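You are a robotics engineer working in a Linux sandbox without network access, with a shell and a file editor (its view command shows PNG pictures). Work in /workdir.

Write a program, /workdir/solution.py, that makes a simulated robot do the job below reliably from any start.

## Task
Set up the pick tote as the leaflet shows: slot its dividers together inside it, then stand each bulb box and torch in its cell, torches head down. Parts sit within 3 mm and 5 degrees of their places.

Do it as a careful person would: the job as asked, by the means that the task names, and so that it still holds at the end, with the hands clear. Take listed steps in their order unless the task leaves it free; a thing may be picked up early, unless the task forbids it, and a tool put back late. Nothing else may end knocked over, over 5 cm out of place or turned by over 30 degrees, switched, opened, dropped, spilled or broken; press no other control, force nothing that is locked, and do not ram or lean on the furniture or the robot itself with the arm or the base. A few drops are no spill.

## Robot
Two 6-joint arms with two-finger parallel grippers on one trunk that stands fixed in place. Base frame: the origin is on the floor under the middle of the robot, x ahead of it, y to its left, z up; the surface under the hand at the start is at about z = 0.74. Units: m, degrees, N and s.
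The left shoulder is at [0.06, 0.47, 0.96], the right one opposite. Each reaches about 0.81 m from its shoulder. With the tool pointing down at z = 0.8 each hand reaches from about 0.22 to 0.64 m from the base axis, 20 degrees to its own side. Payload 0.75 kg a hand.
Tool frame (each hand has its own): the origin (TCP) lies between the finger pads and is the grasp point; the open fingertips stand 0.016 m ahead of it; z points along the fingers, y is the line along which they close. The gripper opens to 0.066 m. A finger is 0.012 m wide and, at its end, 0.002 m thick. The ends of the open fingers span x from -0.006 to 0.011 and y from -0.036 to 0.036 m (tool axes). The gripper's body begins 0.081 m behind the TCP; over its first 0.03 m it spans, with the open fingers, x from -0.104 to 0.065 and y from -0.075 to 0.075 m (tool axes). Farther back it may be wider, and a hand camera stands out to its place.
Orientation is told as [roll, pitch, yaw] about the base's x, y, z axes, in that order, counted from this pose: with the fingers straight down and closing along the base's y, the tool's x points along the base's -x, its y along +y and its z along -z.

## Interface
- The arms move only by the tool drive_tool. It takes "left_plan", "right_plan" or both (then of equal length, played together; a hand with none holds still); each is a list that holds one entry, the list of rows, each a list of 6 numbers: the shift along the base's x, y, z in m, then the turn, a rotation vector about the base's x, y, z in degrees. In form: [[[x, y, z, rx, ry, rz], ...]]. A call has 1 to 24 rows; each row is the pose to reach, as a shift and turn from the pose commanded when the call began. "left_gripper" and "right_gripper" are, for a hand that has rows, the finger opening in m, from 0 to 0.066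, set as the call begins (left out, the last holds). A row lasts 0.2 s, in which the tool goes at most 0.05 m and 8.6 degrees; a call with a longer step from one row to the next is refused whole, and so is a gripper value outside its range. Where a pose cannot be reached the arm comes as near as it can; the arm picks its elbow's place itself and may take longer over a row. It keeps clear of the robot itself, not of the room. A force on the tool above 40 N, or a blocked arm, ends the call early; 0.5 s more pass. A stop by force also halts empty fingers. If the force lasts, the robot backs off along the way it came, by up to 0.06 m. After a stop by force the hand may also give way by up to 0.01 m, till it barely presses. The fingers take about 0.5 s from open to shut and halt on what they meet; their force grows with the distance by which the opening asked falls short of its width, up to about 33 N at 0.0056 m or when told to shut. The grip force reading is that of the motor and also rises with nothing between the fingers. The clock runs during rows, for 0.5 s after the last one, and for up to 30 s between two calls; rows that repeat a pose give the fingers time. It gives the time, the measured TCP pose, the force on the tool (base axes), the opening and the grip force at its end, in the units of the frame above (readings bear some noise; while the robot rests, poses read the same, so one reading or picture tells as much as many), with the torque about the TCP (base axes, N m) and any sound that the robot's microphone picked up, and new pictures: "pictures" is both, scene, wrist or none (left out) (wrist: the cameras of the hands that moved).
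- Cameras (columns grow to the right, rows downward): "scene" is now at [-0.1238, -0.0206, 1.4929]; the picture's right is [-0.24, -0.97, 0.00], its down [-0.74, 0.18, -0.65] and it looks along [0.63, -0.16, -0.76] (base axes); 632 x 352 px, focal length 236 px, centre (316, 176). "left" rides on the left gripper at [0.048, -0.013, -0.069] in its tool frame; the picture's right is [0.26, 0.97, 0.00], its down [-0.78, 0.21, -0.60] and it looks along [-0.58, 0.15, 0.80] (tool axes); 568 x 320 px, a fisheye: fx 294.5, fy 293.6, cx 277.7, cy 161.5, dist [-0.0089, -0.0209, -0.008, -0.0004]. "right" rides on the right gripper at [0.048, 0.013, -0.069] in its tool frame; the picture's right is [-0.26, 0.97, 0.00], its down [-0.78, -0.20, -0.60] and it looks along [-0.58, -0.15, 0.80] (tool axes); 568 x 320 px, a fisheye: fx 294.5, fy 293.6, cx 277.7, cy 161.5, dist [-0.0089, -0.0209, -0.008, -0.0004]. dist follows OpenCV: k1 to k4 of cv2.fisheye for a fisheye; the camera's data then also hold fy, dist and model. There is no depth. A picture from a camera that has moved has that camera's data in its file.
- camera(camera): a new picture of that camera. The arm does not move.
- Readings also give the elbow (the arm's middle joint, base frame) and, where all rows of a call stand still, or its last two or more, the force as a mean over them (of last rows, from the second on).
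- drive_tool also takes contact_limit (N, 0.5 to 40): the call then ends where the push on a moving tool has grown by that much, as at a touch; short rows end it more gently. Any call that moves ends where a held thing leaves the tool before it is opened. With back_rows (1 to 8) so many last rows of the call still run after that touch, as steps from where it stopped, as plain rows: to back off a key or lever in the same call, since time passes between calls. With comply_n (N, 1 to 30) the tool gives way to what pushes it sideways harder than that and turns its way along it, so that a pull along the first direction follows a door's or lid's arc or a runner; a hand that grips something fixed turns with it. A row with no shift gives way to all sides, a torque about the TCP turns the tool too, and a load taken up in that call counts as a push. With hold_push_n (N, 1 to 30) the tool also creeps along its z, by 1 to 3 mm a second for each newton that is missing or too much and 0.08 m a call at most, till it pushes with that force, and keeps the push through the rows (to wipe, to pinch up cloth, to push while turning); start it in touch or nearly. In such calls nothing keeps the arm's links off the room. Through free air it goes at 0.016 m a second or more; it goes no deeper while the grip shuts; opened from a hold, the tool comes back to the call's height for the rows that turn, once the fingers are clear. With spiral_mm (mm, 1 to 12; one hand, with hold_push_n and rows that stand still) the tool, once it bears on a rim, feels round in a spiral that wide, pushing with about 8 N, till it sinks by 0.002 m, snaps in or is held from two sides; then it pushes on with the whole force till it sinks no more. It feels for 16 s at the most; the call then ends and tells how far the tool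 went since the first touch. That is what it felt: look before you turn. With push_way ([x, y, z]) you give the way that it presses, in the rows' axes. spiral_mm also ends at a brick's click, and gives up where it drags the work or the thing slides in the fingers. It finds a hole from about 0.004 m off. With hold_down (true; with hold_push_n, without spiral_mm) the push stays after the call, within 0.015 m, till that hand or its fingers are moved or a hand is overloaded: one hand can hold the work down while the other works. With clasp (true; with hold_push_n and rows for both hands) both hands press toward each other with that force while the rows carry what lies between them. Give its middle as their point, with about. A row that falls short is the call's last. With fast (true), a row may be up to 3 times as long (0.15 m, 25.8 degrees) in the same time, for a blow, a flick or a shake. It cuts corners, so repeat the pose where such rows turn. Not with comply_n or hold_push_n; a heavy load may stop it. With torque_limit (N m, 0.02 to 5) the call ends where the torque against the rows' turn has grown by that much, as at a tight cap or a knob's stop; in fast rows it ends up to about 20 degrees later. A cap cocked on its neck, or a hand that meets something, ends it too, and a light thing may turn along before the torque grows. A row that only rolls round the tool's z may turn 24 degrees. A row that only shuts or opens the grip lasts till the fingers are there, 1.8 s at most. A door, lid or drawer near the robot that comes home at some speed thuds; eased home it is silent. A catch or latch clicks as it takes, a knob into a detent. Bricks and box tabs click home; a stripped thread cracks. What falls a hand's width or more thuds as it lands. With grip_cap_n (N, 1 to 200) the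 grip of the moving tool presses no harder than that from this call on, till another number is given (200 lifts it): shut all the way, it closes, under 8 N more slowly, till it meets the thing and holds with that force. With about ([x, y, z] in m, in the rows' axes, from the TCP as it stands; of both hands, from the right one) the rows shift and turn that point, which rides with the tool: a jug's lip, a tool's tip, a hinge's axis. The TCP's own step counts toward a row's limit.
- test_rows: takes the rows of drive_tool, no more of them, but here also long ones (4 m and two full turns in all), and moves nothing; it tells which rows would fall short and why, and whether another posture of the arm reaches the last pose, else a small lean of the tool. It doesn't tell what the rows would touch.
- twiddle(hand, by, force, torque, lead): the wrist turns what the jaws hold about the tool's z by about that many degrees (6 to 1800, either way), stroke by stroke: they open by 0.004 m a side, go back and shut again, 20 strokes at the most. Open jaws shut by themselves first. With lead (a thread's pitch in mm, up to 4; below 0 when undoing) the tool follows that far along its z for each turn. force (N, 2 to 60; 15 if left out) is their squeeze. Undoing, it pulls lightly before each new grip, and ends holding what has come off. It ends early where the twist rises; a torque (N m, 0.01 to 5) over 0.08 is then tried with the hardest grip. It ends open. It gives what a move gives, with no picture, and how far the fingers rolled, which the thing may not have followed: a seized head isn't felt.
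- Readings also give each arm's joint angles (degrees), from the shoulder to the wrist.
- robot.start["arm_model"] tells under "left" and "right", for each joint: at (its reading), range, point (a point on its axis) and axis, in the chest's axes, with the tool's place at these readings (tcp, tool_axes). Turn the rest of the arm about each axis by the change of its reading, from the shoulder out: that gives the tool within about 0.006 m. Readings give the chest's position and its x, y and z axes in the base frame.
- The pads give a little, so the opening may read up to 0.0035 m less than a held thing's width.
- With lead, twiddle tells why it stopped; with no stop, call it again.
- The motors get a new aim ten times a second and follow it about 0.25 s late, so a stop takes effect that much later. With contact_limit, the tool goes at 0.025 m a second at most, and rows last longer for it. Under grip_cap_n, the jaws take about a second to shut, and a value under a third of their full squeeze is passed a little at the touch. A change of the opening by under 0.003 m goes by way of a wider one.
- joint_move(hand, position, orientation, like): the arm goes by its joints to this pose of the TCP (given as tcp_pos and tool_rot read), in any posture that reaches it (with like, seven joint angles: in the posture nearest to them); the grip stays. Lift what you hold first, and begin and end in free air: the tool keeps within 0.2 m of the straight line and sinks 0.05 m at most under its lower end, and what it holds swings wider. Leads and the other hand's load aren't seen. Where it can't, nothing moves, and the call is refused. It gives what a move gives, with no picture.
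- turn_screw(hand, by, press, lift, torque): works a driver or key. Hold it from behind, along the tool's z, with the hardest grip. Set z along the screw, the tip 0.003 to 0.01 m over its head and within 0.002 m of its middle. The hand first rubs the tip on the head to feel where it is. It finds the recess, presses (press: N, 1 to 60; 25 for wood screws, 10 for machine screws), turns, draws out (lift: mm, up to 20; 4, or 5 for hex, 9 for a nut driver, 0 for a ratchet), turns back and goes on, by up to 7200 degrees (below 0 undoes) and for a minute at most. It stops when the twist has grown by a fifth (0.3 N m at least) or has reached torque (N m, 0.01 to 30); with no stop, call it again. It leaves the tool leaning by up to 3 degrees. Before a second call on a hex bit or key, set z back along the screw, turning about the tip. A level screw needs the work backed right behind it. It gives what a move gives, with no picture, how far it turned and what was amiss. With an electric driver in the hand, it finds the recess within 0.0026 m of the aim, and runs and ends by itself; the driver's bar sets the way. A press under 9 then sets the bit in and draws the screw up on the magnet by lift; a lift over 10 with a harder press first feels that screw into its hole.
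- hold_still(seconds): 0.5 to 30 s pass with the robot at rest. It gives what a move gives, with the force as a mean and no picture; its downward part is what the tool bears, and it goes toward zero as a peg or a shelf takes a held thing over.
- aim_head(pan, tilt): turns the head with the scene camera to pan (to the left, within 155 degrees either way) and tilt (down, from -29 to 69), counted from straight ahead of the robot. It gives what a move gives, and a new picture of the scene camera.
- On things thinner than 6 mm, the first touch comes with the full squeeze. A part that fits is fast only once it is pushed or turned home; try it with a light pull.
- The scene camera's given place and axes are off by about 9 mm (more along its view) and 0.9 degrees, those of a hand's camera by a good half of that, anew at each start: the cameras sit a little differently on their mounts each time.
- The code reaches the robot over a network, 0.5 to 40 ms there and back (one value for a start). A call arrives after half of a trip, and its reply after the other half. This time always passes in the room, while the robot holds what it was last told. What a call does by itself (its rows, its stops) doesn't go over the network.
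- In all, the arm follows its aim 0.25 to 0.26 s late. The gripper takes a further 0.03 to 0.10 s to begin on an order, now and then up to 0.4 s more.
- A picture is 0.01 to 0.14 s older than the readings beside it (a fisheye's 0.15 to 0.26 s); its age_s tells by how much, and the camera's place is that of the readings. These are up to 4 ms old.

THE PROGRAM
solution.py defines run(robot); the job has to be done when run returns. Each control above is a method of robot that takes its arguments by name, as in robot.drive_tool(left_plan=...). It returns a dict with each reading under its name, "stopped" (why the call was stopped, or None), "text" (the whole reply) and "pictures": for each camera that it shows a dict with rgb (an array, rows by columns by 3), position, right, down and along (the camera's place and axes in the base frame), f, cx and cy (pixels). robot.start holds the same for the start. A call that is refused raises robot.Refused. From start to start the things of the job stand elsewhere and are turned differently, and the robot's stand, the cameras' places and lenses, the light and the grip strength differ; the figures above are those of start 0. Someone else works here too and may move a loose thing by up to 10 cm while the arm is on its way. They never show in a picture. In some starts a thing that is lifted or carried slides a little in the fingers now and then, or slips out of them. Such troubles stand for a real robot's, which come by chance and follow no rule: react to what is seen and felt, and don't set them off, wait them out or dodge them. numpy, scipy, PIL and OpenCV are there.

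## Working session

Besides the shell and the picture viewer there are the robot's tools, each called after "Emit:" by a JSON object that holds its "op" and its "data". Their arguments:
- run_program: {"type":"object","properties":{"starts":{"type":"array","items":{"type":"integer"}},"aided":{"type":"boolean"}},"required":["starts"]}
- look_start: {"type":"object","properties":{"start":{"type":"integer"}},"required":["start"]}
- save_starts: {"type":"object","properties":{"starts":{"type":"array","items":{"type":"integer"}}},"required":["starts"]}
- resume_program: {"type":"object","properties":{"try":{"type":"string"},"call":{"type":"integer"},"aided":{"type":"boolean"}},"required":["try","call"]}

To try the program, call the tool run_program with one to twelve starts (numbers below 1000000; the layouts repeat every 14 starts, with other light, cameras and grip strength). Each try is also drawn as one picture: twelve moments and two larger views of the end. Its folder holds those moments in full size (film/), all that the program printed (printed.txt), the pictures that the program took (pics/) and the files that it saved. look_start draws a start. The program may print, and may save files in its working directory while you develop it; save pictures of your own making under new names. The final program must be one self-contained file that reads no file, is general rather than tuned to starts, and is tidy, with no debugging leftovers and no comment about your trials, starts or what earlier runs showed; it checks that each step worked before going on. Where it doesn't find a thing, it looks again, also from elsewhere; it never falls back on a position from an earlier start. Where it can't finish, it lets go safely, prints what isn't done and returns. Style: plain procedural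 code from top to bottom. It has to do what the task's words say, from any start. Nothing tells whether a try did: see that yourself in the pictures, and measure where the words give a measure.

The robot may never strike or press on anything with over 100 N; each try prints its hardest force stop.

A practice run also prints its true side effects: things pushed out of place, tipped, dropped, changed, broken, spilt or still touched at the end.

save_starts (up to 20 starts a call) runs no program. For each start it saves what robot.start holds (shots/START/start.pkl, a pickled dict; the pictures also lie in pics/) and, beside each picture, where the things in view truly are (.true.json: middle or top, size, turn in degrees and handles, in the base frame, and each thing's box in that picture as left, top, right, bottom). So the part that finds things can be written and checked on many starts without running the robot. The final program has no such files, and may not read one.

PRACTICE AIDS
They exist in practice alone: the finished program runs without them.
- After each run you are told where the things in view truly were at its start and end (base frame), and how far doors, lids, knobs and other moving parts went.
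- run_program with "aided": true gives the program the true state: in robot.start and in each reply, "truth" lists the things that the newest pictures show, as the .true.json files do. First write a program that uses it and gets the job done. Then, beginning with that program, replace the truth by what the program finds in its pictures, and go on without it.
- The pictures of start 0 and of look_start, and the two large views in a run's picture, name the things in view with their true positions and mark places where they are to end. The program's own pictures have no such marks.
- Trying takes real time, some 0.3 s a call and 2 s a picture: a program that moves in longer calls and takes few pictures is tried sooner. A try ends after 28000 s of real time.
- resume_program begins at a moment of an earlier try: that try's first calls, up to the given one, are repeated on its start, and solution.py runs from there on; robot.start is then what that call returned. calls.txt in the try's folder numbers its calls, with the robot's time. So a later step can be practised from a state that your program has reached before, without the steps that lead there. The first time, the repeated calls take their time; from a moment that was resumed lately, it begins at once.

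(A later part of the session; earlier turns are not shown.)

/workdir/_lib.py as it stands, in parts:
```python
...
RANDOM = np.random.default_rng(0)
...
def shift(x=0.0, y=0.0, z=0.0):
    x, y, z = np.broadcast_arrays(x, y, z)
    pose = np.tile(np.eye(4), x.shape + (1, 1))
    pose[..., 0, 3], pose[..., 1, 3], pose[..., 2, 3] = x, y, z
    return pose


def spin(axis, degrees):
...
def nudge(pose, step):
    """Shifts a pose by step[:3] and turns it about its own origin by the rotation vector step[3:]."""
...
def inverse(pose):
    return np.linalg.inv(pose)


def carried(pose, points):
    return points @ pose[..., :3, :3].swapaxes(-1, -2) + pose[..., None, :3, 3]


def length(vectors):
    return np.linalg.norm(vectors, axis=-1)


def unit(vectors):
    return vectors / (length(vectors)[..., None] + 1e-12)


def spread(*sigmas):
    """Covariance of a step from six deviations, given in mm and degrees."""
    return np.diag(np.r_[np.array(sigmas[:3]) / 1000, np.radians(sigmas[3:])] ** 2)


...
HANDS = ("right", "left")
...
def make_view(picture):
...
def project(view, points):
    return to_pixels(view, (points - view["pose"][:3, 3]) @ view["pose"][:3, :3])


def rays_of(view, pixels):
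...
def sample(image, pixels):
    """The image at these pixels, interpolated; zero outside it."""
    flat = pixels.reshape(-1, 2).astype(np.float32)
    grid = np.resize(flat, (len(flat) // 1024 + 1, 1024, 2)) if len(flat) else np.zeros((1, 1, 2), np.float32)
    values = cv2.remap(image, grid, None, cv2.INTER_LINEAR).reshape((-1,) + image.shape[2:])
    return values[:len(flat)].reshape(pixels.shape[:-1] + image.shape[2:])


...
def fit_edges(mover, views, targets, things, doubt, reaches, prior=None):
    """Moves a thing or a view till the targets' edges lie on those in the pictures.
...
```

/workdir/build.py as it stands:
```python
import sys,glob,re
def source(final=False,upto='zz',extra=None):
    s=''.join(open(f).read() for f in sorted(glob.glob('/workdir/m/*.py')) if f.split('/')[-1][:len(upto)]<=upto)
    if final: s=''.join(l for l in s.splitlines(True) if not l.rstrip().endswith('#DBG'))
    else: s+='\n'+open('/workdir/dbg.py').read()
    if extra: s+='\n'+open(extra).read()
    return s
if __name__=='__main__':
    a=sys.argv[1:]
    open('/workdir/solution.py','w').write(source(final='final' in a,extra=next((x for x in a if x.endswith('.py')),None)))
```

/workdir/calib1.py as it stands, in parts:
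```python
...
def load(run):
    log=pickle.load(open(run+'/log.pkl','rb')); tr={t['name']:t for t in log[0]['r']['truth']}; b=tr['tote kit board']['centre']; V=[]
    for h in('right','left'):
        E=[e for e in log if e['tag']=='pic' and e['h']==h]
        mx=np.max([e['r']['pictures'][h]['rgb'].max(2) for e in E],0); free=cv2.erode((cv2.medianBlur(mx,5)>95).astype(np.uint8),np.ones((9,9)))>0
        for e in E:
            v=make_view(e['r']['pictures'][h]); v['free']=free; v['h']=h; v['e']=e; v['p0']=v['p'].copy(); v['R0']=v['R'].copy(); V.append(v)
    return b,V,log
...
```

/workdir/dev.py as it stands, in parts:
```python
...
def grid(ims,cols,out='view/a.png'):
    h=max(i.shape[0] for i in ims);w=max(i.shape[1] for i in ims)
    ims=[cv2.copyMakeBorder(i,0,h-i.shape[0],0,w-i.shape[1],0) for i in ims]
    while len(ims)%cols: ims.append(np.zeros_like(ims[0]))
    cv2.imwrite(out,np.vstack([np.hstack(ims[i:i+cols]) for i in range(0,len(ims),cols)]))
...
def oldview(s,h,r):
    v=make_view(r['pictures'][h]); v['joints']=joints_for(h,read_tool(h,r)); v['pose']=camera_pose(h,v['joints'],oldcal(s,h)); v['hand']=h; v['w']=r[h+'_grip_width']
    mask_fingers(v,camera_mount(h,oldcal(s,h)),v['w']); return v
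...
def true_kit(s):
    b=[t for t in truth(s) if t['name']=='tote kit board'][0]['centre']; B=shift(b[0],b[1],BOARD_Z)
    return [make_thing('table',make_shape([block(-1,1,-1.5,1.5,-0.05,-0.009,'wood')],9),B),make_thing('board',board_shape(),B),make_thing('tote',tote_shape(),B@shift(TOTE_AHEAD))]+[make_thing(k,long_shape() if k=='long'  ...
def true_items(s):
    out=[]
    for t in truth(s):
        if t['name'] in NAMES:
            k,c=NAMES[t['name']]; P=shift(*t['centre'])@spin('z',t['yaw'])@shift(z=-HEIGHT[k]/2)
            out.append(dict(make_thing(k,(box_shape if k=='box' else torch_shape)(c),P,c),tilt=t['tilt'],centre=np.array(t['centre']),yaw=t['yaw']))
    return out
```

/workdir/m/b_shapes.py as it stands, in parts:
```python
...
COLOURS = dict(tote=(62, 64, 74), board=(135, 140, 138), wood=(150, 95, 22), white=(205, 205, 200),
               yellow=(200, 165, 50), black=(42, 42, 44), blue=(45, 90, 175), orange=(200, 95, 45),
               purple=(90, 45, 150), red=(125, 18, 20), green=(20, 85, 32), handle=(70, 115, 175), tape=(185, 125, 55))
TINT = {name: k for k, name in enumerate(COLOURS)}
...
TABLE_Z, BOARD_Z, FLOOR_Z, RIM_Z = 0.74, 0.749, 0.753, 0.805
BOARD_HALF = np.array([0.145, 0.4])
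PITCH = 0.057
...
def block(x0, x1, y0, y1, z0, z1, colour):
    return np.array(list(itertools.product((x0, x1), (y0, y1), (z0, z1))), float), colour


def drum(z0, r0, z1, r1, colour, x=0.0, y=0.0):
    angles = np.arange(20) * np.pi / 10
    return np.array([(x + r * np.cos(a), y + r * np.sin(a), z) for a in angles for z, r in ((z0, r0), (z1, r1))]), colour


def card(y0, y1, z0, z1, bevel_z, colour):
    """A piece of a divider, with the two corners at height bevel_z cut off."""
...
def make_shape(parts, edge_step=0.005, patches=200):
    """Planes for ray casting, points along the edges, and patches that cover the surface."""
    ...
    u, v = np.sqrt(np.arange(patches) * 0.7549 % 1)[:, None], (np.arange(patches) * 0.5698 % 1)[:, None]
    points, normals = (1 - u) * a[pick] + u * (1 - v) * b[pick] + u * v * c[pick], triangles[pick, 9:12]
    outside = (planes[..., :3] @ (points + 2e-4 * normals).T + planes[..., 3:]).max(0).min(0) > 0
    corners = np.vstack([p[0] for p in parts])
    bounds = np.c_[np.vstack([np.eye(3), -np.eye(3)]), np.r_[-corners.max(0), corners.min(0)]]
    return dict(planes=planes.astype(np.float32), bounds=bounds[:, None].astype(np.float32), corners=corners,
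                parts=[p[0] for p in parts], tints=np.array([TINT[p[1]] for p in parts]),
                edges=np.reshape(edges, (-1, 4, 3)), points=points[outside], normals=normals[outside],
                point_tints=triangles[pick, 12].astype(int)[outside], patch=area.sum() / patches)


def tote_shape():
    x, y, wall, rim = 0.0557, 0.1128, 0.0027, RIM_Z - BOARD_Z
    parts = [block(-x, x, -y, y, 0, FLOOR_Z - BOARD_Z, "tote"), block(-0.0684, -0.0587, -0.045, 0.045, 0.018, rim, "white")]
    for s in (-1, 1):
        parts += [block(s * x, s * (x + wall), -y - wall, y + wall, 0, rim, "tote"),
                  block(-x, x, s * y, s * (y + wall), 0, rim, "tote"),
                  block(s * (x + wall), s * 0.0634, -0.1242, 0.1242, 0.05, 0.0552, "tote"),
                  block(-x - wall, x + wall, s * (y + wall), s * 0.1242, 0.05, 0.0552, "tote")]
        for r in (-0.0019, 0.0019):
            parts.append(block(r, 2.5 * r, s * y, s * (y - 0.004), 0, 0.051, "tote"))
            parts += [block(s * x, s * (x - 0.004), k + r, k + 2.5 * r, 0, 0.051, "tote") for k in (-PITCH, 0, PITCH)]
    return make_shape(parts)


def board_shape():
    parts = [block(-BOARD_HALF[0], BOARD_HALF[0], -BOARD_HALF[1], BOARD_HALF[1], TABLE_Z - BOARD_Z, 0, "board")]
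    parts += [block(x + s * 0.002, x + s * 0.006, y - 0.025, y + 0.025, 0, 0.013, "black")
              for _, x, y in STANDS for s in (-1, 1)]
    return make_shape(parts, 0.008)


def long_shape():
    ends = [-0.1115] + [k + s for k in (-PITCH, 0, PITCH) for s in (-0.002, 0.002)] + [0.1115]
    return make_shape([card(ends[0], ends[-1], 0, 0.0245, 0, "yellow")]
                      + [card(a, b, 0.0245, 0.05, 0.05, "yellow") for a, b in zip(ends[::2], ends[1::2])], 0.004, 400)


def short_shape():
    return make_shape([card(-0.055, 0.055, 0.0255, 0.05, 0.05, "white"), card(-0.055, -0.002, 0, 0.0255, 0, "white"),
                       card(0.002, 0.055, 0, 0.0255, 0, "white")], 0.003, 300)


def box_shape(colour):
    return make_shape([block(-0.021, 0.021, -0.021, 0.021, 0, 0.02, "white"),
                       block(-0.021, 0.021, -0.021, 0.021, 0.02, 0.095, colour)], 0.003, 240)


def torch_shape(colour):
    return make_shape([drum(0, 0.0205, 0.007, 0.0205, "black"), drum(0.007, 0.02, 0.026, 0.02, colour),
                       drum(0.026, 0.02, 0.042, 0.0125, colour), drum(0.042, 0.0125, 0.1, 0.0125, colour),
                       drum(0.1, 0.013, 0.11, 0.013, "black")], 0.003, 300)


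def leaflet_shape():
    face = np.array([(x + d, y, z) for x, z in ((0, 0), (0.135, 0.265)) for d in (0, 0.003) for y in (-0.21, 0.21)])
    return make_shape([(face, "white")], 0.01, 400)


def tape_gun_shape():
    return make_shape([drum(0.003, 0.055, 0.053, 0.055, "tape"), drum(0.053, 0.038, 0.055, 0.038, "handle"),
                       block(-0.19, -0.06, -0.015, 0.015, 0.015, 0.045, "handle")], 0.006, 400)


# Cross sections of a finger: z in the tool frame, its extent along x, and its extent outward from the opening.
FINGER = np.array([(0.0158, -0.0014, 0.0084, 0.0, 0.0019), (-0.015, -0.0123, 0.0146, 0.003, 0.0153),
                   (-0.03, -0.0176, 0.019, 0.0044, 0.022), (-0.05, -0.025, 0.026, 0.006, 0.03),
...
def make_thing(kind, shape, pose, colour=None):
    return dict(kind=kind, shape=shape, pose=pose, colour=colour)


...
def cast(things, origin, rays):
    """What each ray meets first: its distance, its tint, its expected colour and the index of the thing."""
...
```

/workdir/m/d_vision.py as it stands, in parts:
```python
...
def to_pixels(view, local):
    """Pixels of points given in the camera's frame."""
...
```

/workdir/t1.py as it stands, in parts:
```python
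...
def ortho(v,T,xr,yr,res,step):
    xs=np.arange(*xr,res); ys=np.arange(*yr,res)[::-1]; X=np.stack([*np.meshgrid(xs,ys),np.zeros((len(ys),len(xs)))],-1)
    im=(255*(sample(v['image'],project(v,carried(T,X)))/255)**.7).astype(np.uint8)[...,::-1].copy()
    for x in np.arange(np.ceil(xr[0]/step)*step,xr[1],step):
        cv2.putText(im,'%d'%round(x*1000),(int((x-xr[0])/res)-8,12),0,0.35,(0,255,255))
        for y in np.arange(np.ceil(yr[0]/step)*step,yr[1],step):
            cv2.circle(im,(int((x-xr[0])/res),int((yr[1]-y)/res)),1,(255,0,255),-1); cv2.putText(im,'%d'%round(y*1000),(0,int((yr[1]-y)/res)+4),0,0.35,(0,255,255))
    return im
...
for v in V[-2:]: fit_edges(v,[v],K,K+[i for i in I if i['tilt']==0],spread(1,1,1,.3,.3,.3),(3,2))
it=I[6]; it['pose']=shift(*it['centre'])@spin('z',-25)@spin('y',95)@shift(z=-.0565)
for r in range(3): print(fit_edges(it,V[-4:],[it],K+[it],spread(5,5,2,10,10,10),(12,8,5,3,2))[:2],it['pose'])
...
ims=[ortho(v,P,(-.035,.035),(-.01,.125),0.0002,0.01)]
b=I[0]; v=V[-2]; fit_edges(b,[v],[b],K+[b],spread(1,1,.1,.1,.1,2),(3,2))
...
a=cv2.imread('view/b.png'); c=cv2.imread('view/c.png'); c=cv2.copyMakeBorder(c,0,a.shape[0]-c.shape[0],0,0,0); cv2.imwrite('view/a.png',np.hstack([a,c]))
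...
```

View /workdir/view/a.png

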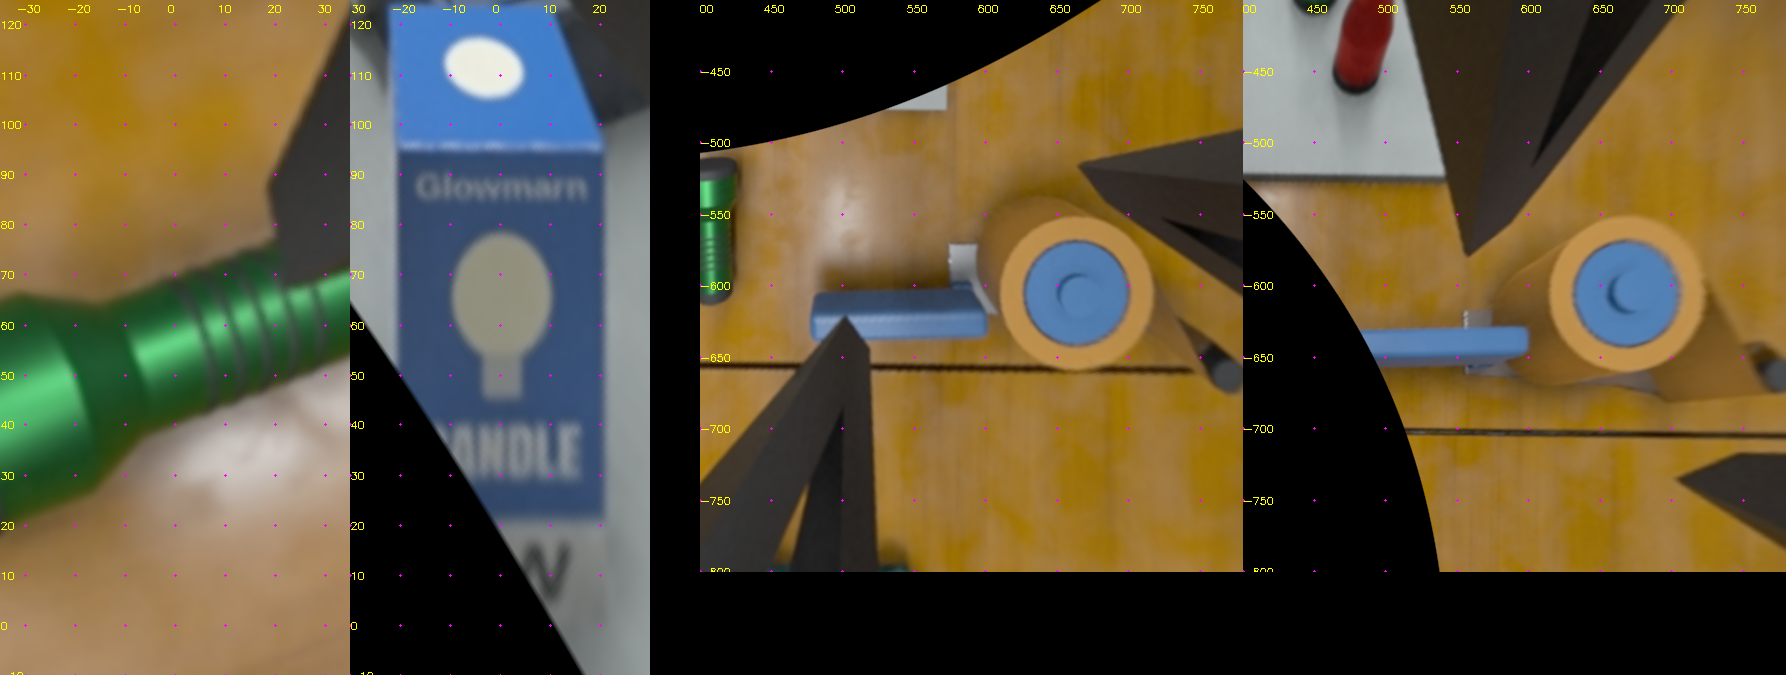

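```bash
cd /workdir && python3 - <<'E'
s=open('t1.py').read()
s=s.replace("spin('z',-25)","spin('z',-90)")
s=s[:s.index("b=I[0]")]+'''
for it,v in ((I[4],V[-2]),(I[5],V[-2])):
    print(fit_edges(it,[v],[it],K+[it],spread(1,1,.1,.1,.1,.1),(3,2))[:2])
    T=it['pose']; e=v['pose'][:3,3]-T[:3,3]; y=T[:3,2]; x=unit(np.cross(y,e)); P=np.eye(4); P[:3,:3]=np.c_[x,y,np.cross(x,y)]; P[:3,3]=T[:3,3]
    im=ortho(v,P,(-.035,.035),(-.01,.125),0.0002,0.01); ims.append(im)
lf=make_thing('leaflet',leaflet_shape(),shift(0.70,-0.12,TABLE_Z))
print(fit_edges(lf,V[:2]+V[3:5],[lf],K+[lf],spread(20,20,1,.1,2,5),(30,20,12,8,5,3,2))[:2],lf['pose'][:3].round(4).tolist())
P=lf['pose']@spin('y',np.degrees(np.arctan2(.135,.265)))@spin('z',-90)@spin('x',90)
ims.append(ortho(V[0],P,(-.23,.23),(-.02,.32),0.0005,0.02))
grid(ims[:3],3,'view/b.png'); a=cv2.imread('view/b.png'); cv2.imwrite('view/a.png',np.hstack([a,ims[3][:a.shape[0]]]))
'''
open('t1.py','w').write(s)
E
python3 t1.py
```

```text
(152, 240) [[ 0.02  1.    0.01  0.39]
 [ 0.1   0.01 -0.99 -0.52]
 [-0.99  0.02 -0.1   0.76]
 [ 0.    0.    0.    1.  ]]
(139, 220) [[-0.09  1.    0.03  0.39]
 [ 0.09  0.04 -1.   -0.52]
 [-0.99 -0.08 -0.09  0.76]
 [ 0.    0.    0.    1.  ]]
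(136, 226) [[-0.14  0.99  0.03  0.39]
 [ 0.09  0.04 -1.   -0.52]
 [-0.99 -0.14 -0.09  0.76]
 [ 0.    0.    0.    1.  ]]
(64, 146)
(46, 89)
(32, 161) [[0.9966, 0.0827, 0.0053, 0.6826], [-0.0827, 0.9966, -0.0003, -0.1193], [-0.0053, -0.0001, 1.0, 0.7401]]
```

View /workdir/view/a.png

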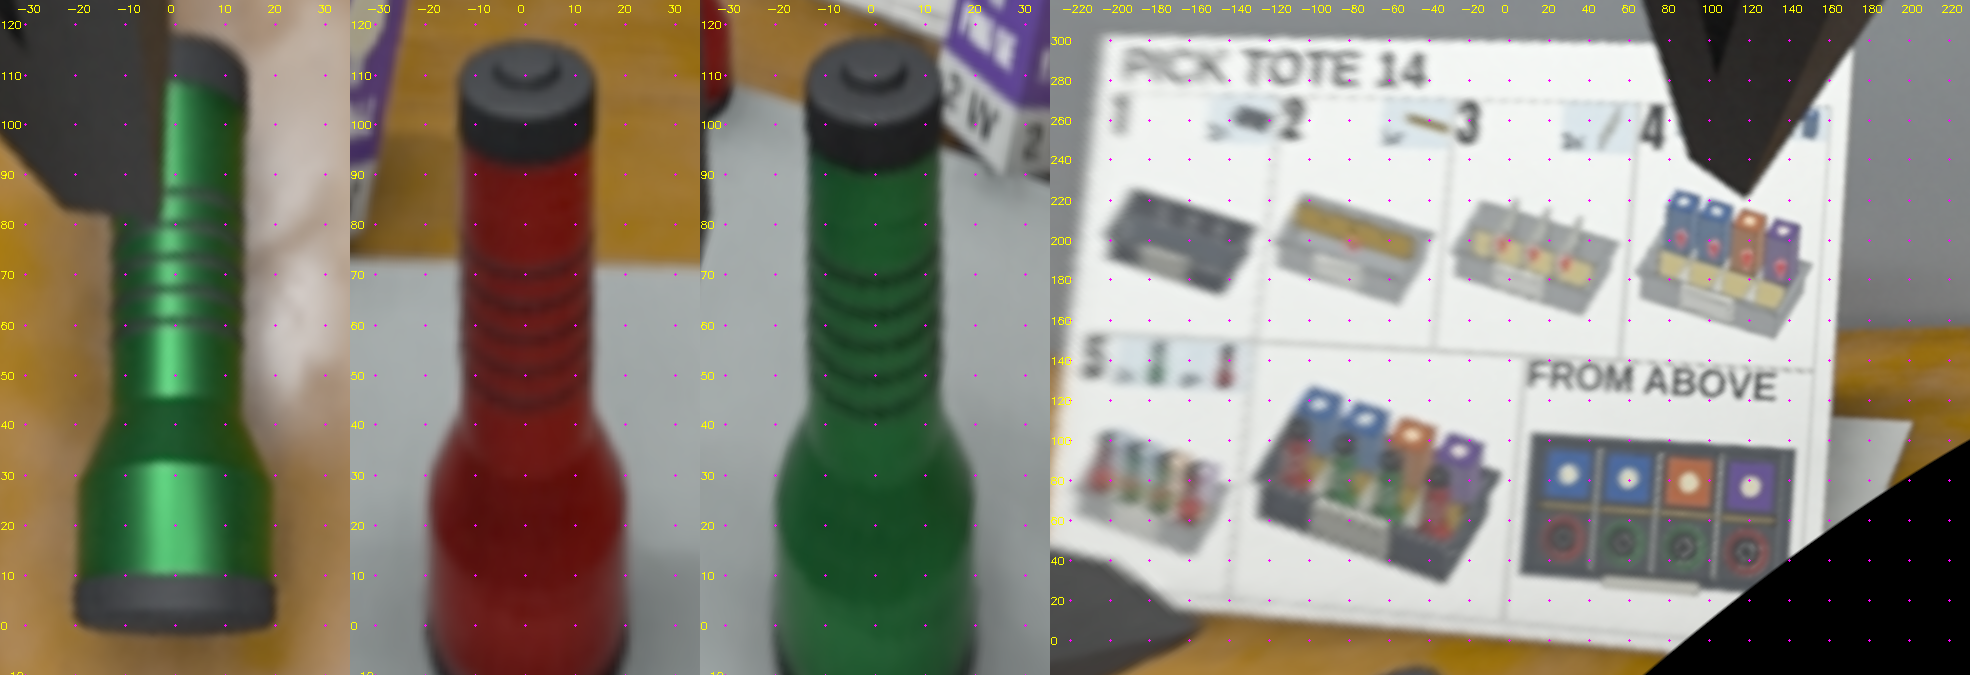

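```bash
cd /workdir && python3 - <<'E'
s=open('m/b_shapes.py').read()
a=s.index('def box_shape'); b=s.index('# Cross sections')
s=s[:a]+'''def box_shape(colour):
    return make_shape([block(-0.021, 0.021, -0.021, 0.021, 0, 0.021, "white"),
                       block(-0.021, 0.021, -0.021, 0.021, 0.021, 0.095, colour)], 0.003, 240)


def torch_shape(colour):
    return make_shape([drum(0, 0.0206, 0.008, 0.0206, "black"), drum(0.008, 0.0201, 0.029, 0.0201, colour),
                       drum(0.029, 0.0201, 0.042, 0.0131, colour), drum(0.042, 0.0131, 0.1, 0.0131, colour),
                       drum(0.1, 0.0136, 0.11, 0.0136, "black")], 0.003, 300)


def leaflet_shape():
    face = np.array([(x + d, y, z) for x, z in ((0, 0), (0.135, 0.265)) for d in (0, 0.003) for y in (-0.21, 0.21)])
    return make_shape([(face, "white")], 0.01, 400)


def tape_gun_shape():
    return make_shape([drum(0, 0.055, 0.056, 0.055, "tape"), drum(0.056, 0.037, 0.06, 0.037, "handle"),
                       block(-0.187, -0.061, -0.041, -0.017, 0.008, 0.046, "handle"),
                       drum(0, 0.011, 0.056, 0.011, "black", 0.105, -0.057)], 0.006, 400)


'''+s[b:]
open('m/b_shapes.py','w').write(s)
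E
cat > t2.py <<'E'
from dev import *
out={}
G=np.stack(np.meshgrid(np.arange(0,568,3.),np.arange(0,320,3.)),-1)
for s in (0,5,8,10):
    log=pickle.load(open(f'runs/005_start{s}/log.pkl','rb')); K=true_kit(s); I=[i for i in true_items(s) if i['tilt']==0]
    for h in HANDS:
        E=[e for e in log if e['tag']=='pic' and e['h']==h][::2]; acc={}; bl=[]
        for e in E:
            v=oldview(s,h,e['r']); d,t,c,who=cast(K+I,v['pose'][:3,3],rays_of(v,G.reshape(-1,2))); t=t.reshape(G.shape[:2]); rgb=sample(v['image'],G); ok=sample(v['clear'],G)>0
            ok&=(d<0.5).reshape(t.shape)
            for n,k in TINT.items():
                m=cv2.erode(((t==k)&ok).astype(np.uint8),np.ones((3,3)))>0
                if m.any(): acc.setdefault(n,[]).append(rgb[m])
                if n=='board' and m.any(): bl.append(np.median(rgb[m][:,1]))
        acc={n:np.vstack(a) for n,a in acc.items()}; w=np.median(acc['board'],0); print(s,h,w,np.percentile(bl,[0,25,75,100]))
        for n,a in acc.items(): out.setdefault(n,[]).append(a[np.random.default_rng(0).permutation(len(a))[:1500]]/w*[135,140,138])
pickle.dump(out,open('colours.pkl','wb'))
im=np.zeros((900,1800,3),np.uint8)
for n,A in out.items():
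    a=np.vstack(A)+8; u=np.log(a[:,0]/a[:,1]); v=np.log(a[:,2]/a[:,1]); l=np.log(a.max(1)/148)
    print(n.ljust(7),'u',np.percentile(u,[5,25,50,75,95]),'v',np.percentile(v,[5,25,50,75,95]),'l',np.percentile(l,[5,25,50,75,95]))
    for uu,vv,ll in list(zip(u,v,l))[::3]:
        cv2.circle(im,(int(400+uu*250),int(450-vv*250)),1,tuple(int(min(255,c*1.4+20)) for c in COLOURS[n][::-1]),-1)
        cv2.circle(im,(int(1300+uu*250),int(250-ll*300)),1,tuple(int(min(255,c*1.4+20)) for c in COLOURS[n][::-1]),-1)
cv2.imwrite('view/a.png',im)
for s in range(14):
    st=pickle.load(open(f'shots/{s}/start.pkl','rb')); v=make_view(st['pictures']['scene']); b=true_kit(s)[1]['pose']
    X=carried(b,np.stack([*np.meshgrid(np.linspace(-.13,.13,20),np.linspace(-.38,.38,50)),np.zeros((50,20))],-1)); c=sample(v['image'],project(v,X)).reshape(-1,3)
    c=c[(c.max(1)<1.4*c.min(1))&(c.max(1)>70)]; print(s,np.median(c,0),np.median(c,0)/np.median(c,0)[1])
E
python3 t2.py
```

```text
0 right [125.82 133.58 132.56] [115.82 128.45 140.23 164.65]
0 left [119.75 122.7  115.81] [109.89 115.95 125.45 135.4 ]
5 right [125.75 130.76 126.21] [119.15 123.37 135.3  143.86]
5 left [115.34 114.7  107.29] [101.48 107.55 116.9  141.43]
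8 right [115.27 119.75 114.86] [103.26 119.1  126.34 132.57]
8 left [167.58 170.51 165.21] [150.57 164.14 184.58 203.95]
10 right [105.14 110.32 107.61] [ 89.88 106.25 120.7  123.21]
10 left [ 98.01 102.28  99.64] [ 90.8   97.27 104.83 112.15]
tote    u [-0.11 -0.08 -0.06 -0.05 -0.04] v [0.07 0.09 0.1  0.12 0.17] l [-1.65 -1.16 -0.51 -0.32 -0.17]
board   u [-0.05 -0.04 -0.03 -0.03 -0.02] v [-0.03 -0.02 -0.01 -0.01 -0.  ] l [-0.4  -0.13 -0.    0.1   0.21]
wood    u [-0.02  0.06  0.39  0.42  0.44] v [-1.96 -1.18 -0.86 -0.06 -0.01] l [-0.69 -0.12  0.    0.1   0.44]
white   u [-0.03 -0.02 -0.01  0.    0.02] v [-0.08 -0.04 -0.03 -0.02 -0.  ] l [-0.69 -0.32 -0.14  0.4   0.61]
yellow  u [0.16 0.19 0.2  0.22 0.24] v [-1.46 -1.17 -0.96 -0.77 -0.51] l [-0.53 -0.38 -0.29 -0.19  0.19]
black   u [-0.07 -0.03 -0.02 -0.    0.04] v [-0.02  0.02  0.04  0.05  0.08] l [-1.91 -1.57 -1.21 -0.94 -0.77]
blue    u [-0.94 -0.6  -0.29 -0.09  0.03] v [-0.15  0.16  0.42  0.59  0.67] l [-0.64 -0.42 -0.25  0.02  0.45]
red     u [0.83 1.18 1.46 1.62 1.8 ] v [-0.23 -0.13 -0.08 -0.03  0.03] l [-1.12 -0.9  -0.72 -0.56 -0.38]
orange  u [0.05 0.27 0.52 0.63 0.74] v [-1.35 -0.78 -0.48 -0.24 -0.13] l [-0.35 -0.24 -0.16 -0.05  0.14]
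green   u [-1.25 -1.13 -0.99 -0.8  -0.6 ] v [-1.07 -0.83 -0.74 -0.64 -0.49] l [-1.31 -1.14 -1.01 -0.89 -0.71]
purple  u [0.01 0.07 0.21 0.34 0.43] v [-0.15  0.23  0.6   0.86  1.  ] l [-0.79 -0.54 -0.26  0.23  0.54]
0 [101.94 102.02 100.76] [1.   1.   0.99]
1 [94.69 99.1  96.41] [0.96 1.   0.97]
2 [ 95.42 101.8  101.33] [0.94 1.   1.  ]
3 [ 98.44 100.37  95.38] [0.98 1.   0.95]
4 [108.54 109.89 106.07] [0.99 1.   0.97]
5 [105.75 107.2   99.75] [0.99 1.   0.93]
6 [106.21 107.39 101.74] [0.99 1.   0.95]
7 [108.12 111.75 108.59] [0.97 1.   0.97]
8 [102.18 104.11 100.26] [0.98 1.   0.96]
9 [100.22 103.88 101.53] [0.96 1.   0.98]
10 [ 98.28 100.23  95.36] [0.98 1.   0.95]
11 [85.35 88.26 85.82] [0.97 1.   0.97]
12 [101.09 103.36  98.35] [0.98 1.   0.95]
13 [ 99.22 106.49 105.75] [0.93 1.   0.99]
```

View /workdir/view/a.png

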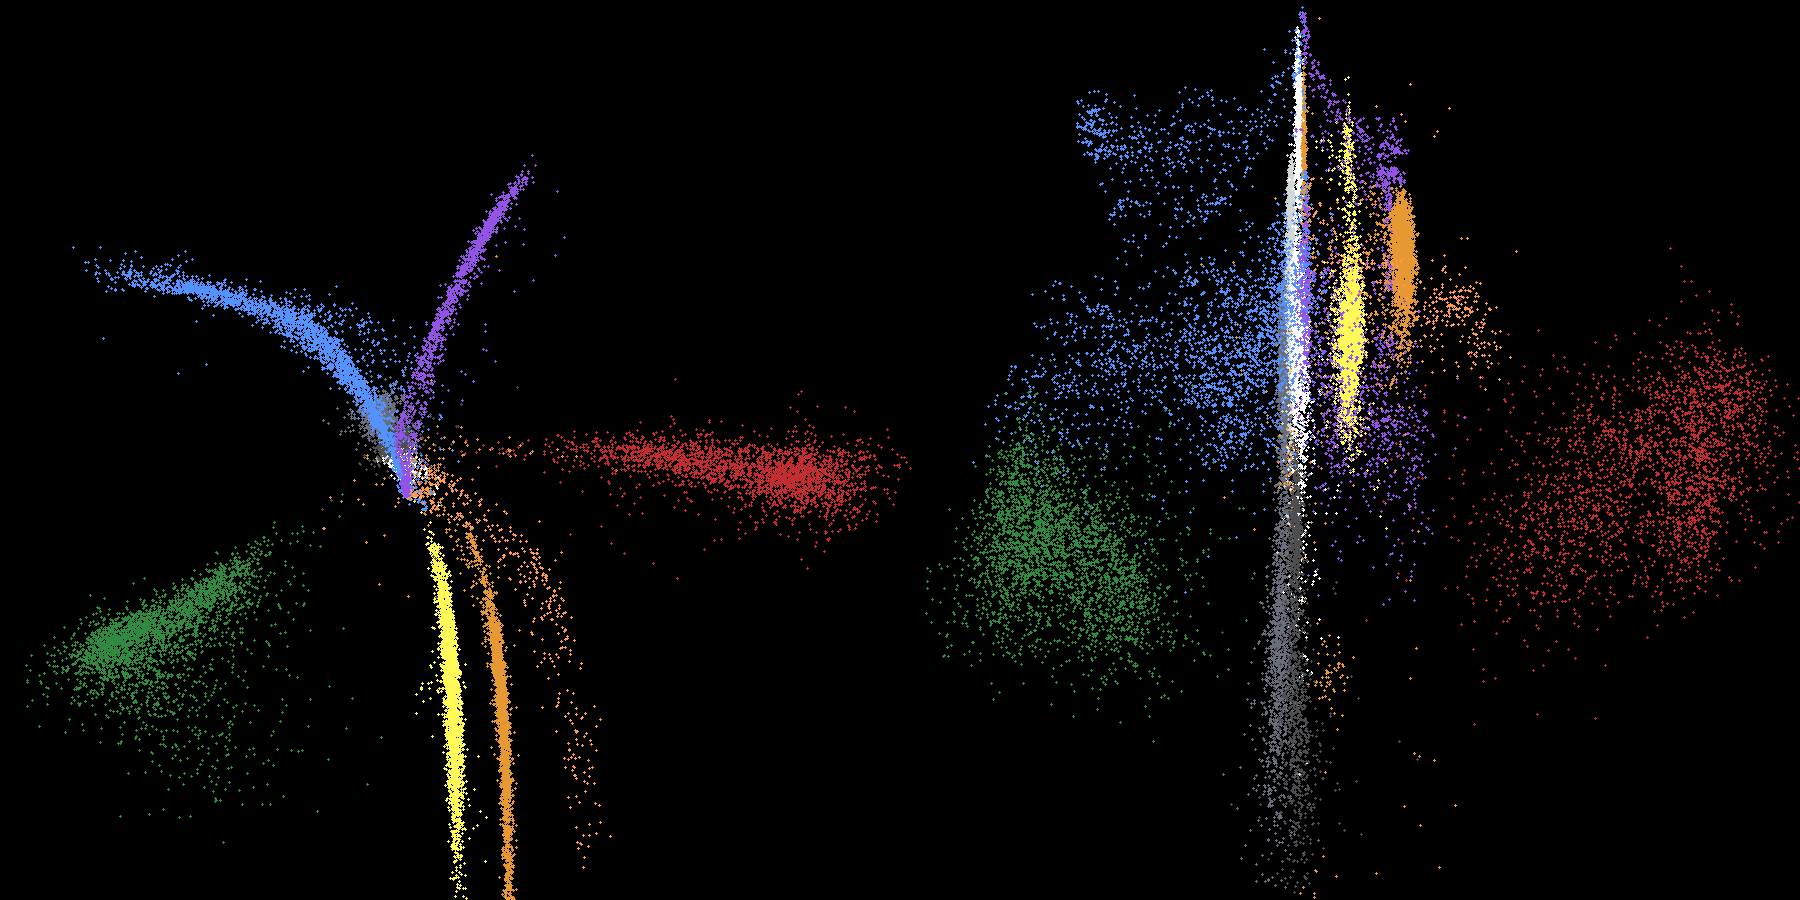

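```bash
cd /workdir && cat >> m/d_vision.py <<'E'


# ---------------------------------------------------------------- searching by colour

HUES = dict(red=(-18, 9), orange=(9, 27), wood=(27, 42), yellow=(42, 62), green=(85, 165), blue=(198, 234), purple=(244, 295))
LOOKS = list(HUES) + ["dark", "grey", "bright"]

# How well a pixel of each look agrees with a surface of each tint.
AGREES = dict(tote=dict(dark=1, grey=-0.5, bright=-1, wood=-1, yellow=-1),
              board=dict(grey=1, bright=0.6, dark=-1, wood=-1, yellow=-1),
              wood=dict(wood=1, grey=-0.7, bright=-0.3, dark=-0.2),
              white=dict(bright=1, grey=0.2, wood=-1, yellow=-1, dark=-0.3),
              yellow=dict(yellow=1, grey=-0.7, bright=-0.7, dark=-0.7, wood=-0.5),
              black=dict(dark=0.7, grey=-0.5, bright=-0.7, wood=-0.7, red=-0.5, green=-0.5),
              handle=dict(blue=1, grey=-0.5, bright=-0.5, wood=-0.7, dark=-0.3),
              tape=dict(wood=0.1, grey=-0.5, blue=-0.5),
              **{name: {name: 1, "wood": -0.7, "grey": -0.4, "bright": -0.3, "dark": -0.2}
                 for name in ("blue", "orange", "purple", "red", "green")})
AGREEMENT = np.array([[AGREES[tint].get(look, 0) for look in LOOKS] for tint in COLOURS], np.float32)


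def ramp(value, low, high):
    return np.clip((value - low) / (high - low), 0, 1)


def neutral_colour(image, where):
    """The colour that the grey board has in a picture."""
    pixels = image[where]
    pixels = pixels[(pixels.max(1) < 1.13 * pixels.min(1)) & (pixels.max(1) > 70)]
    return np.median(pixels, 0) if len(pixels) > 50 else np.full(3, 120.0)


def classify(view, neutral):
    """Stores for each pixel how much it has of each look."""
    image = (view["image"] / neutral * [0.975, 1, 0.985]).astype(np.float32)
    hue, saturation, value = cv2.split(cv2.cvtColor(image, cv2.COLOR_RGB2HSV))
    hue = np.where(hue > 320, hue - 360, hue)
    colourful = ramp(saturation * value / (value + 0.06), 0.2, 0.34)
    looks = [colourful * ramp(hue, low - 1.5, low + 1.5) * ramp(hue, high + 1.5, high - 1.5) for low, high in HUES.values()]
    dark = np.maximum(ramp(value, 0.7, 0.55), ramp(image[..., 2] / (image[..., 0] + 0.01), 1.07, 1.13) * ramp(value, 1.1, 0.9))
    bright = ramp(value, 1.2, 1.4)
    looks += [(1 - colourful) * share for share in (dark, (1 - dark) * (1 - bright), (1 - dark) * bright)]
    view["looks"] = (np.stack(looks, -1) * view["clear"][..., None]).astype(np.float16)


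def agreement_maps(view, tints, blur=0.0):
    maps = {tint: view["looks"].astype(np.float32) @ AGREEMENT[tint] for tint in np.unique(tints)}
    return {tint: cv2.GaussianBlur(image, (0, 0), blur) if blur else image for tint, image in maps.items()}


def colour_score(view, maps, patches, poses):
    """For each pose of the patches in the camera's frame, the area that agrees with the picture less the area that doesn't."""
    poses = poses.astype(np.float32)
    local = carried(poses, patches["points"].astype(np.float32))
    facing = np.maximum(-(unit(local) * (patches["normals"].astype(np.float32) @ poses[:, :3, :3].swapaxes(1, 2))).sum(-1), 0)
    pixels, weight = to_pixels(view, local), facing * patches["patch"]
    return sum((sample(image, pixels[:, patches["point_tints"] == tint]) * weight[:, patches["point_tints"] == tint]).sum(1)
               for tint, image in maps.items())


def anneal(score, guesses, jitter, rounds=8, keep=12, brood=8):
    """Random search from a population of guesses. jitter is a square root of the first round's covariance."""
    values = score(guesses)
    for k in range(rounds):
        best = np.argsort(-values)[:keep]
        children = np.repeat(guesses[best], brood, 0)
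        children += RANDOM.normal(size=children.shape) @ jitter.T * 0.75 ** k * RANDOM.uniform(0.3, 1.3, (len(children), 1))
        guesses, values = np.vstack([guesses[best], children]), np.r_[values[best], score(children)]
    return guesses[values.argmax()], values.max()


def flat_poses(places, z):
    return shift(places[..., 0], places[..., 1], z) @ spin("z", places[..., 2])


def scene_patches(things, eye):
    """Patches of the things, in the world frame, that are not hidden from this eye. Small things count for more."""
    points = np.vstack([carried(t["pose"], t["shape"]["points"]) for t in things])
    normals = np.vstack([t["shape"]["normals"] @ t["pose"][:3, :3].T for t in things])
    tints = np.concatenate([t["shape"]["point_tints"] for t in things])
    area = np.concatenate([np.full(len(t["shape"]["points"]), t["shape"]["patch"]) for t in things])
    seen = cast(things, eye, unit(points - eye))[0] > length(points - eye) - 0.003
    return dict(points=points[seen], normals=normals[seen], point_tints=tints[seen], patch=np.sqrt(area[seen]))


def search_camera(view, things, doubt):
    """Moves the view, within its doubt, to where the colours of the things agree best with the picture."""
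    prior, root = view["pose"], np.linalg.cholesky(doubt)
    patches = scene_patches(things, prior[:3, 3])
    fair = 0.7 * view["clear"].astype(np.float32)
    steps, scale = np.vstack([np.zeros(6), RANDOM.normal(size=(400, 6))]), 0.6
    for blur in (5.0, 1.5):
        maps = {tint: image - fair for tint, image in agreement_maps(view, patches["point_tints"], blur).items()}
        step, _ = anneal(lambda s: colour_score(view, maps, patches, inverse(nudge(prior, s @ root.T))) - 0.003 * (s * s).sum(1),
                         steps, scale * np.eye(6), 7)
        steps, scale = step + 0.15 * RANDOM.normal(size=(60, 6)), 0.15
    view["pose"] = nudge(prior, root @ step)
E
python3 - <<'E'
s=open('/workdir/m/b_shapes.py').read()
s=s.replace('''    return make_shape(parts, 0.008)
''','''    return make_shape(parts, 0.008, 900)


def table_shape():
    """The table's top, with patches only on the strip round the board."""
    shape = make_shape([block(-0.25, 0.55, -1.0, 1.0, -0.04, TABLE_Z - BOARD_Z, "wood")], 9, 5000)
    near = (np.abs(shape["points"][:, :2]) < BOARD_HALF + 0.045).all(1)
    return dict(shape, **{key: shape[key][near] for key in ("points", "normals", "point_tints")})
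''')
s=s.replace('''"tote") for k in (-PITCH, 0, PITCH)]
    return make_shape(parts)''','''"tote") for k in (-PITCH, 0, PITCH)]
    return make_shape(parts, 0.006, 700)''')
s=s.replace('''    return make_shape([card(ends[0], ends[-1], 0, 0.0245, 0, "yellow")]
                      + [card(a, b, 0.0245, 0.05, 0.05, "yellow") for a, b in zip(ends[::2], ends[1::2])], 0.004, 400)''','''    return make_shape([card(ends[0], ends[-1], 0, 0.0245, 0, "yellow")]
                      + [card(a, b, 0.0245, 0.05, 0.05, "yellow") for a, b in zip(ends[::2], ends[1::2])], 0.004, 240)''')
s=s.replace('''card(0.002, 0.055, 0, 0.0255, 0, "white")], 0.003, 300)''','''card(0.002, 0.055, 0, 0.0255, 0, "white")], 0.003, 100)''')
open('/workdir/m/b_shapes.py','w').write(s)
s=open('/workdir/dev.py').read()
s=s.replace("make_shape([block(-1,1,-1.5,1.5,-0.05,-0.009,'wood')],9)","table_shape()")
open('/workdir/dev.py','w').write(s)
E
cat > t3.py <<'E'
from dev import *
ims=[]
cols=np.array([(0,0,255),(0,128,255),(20,70,110),(0,255,255),(0,200,0),(255,80,0),(255,0,160),(50,50,50),(140,140,140),(255,255,255)],float)
for s in (3,11):
    st=pickle.load(open(f'shots/{s}/start.pkl','rb')); v=make_view(st['pictures']['scene']); b=true_kit(s)[1]['pose']
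    m=np.zeros(v['clear'].shape,np.uint8); cv2.fillConvexPoly(m,project(v,carried(b,np.array([[-.1,-.3,0],[-.1,.3,0],[.1,.3,0],[.1,-.3,0]]))).astype(np.int32),1)
    classify(v,neutral_colour(v['image'],m>0)); c=project(v,b[:3,3]).astype(int)
    crop=lambda im:cv2.resize(im[max(c[1]-110,0):c[1]+60,c[0]-150:c[0]+150].astype(np.uint8),None,fx=3,fy=3,interpolation=cv2.INTER_NEAREST)
    ims+=[crop(255*(v['image'][...,::-1]/255)**.7),crop(v['looks']@cols)]
log=pickle.load(open(f'runs/006_start8/log.pkl','rb'))
for e in [e for e in log if e['tag']=='fing'][0::6]+[e for e in log if e['tag']=='obj'][2:]:
    v=oldview(8,e['h'],e['r']); classify(v,np.array([115,120,115]) if e['h']=='right' else np.array([167,170,165])); ims.append(cv2.resize((v['looks']@cols).astype(np.uint8),None,fx=1.5,fy=1.5))
grid(ims,2)
E
python3 t3.py
```

```text
(no output)
```

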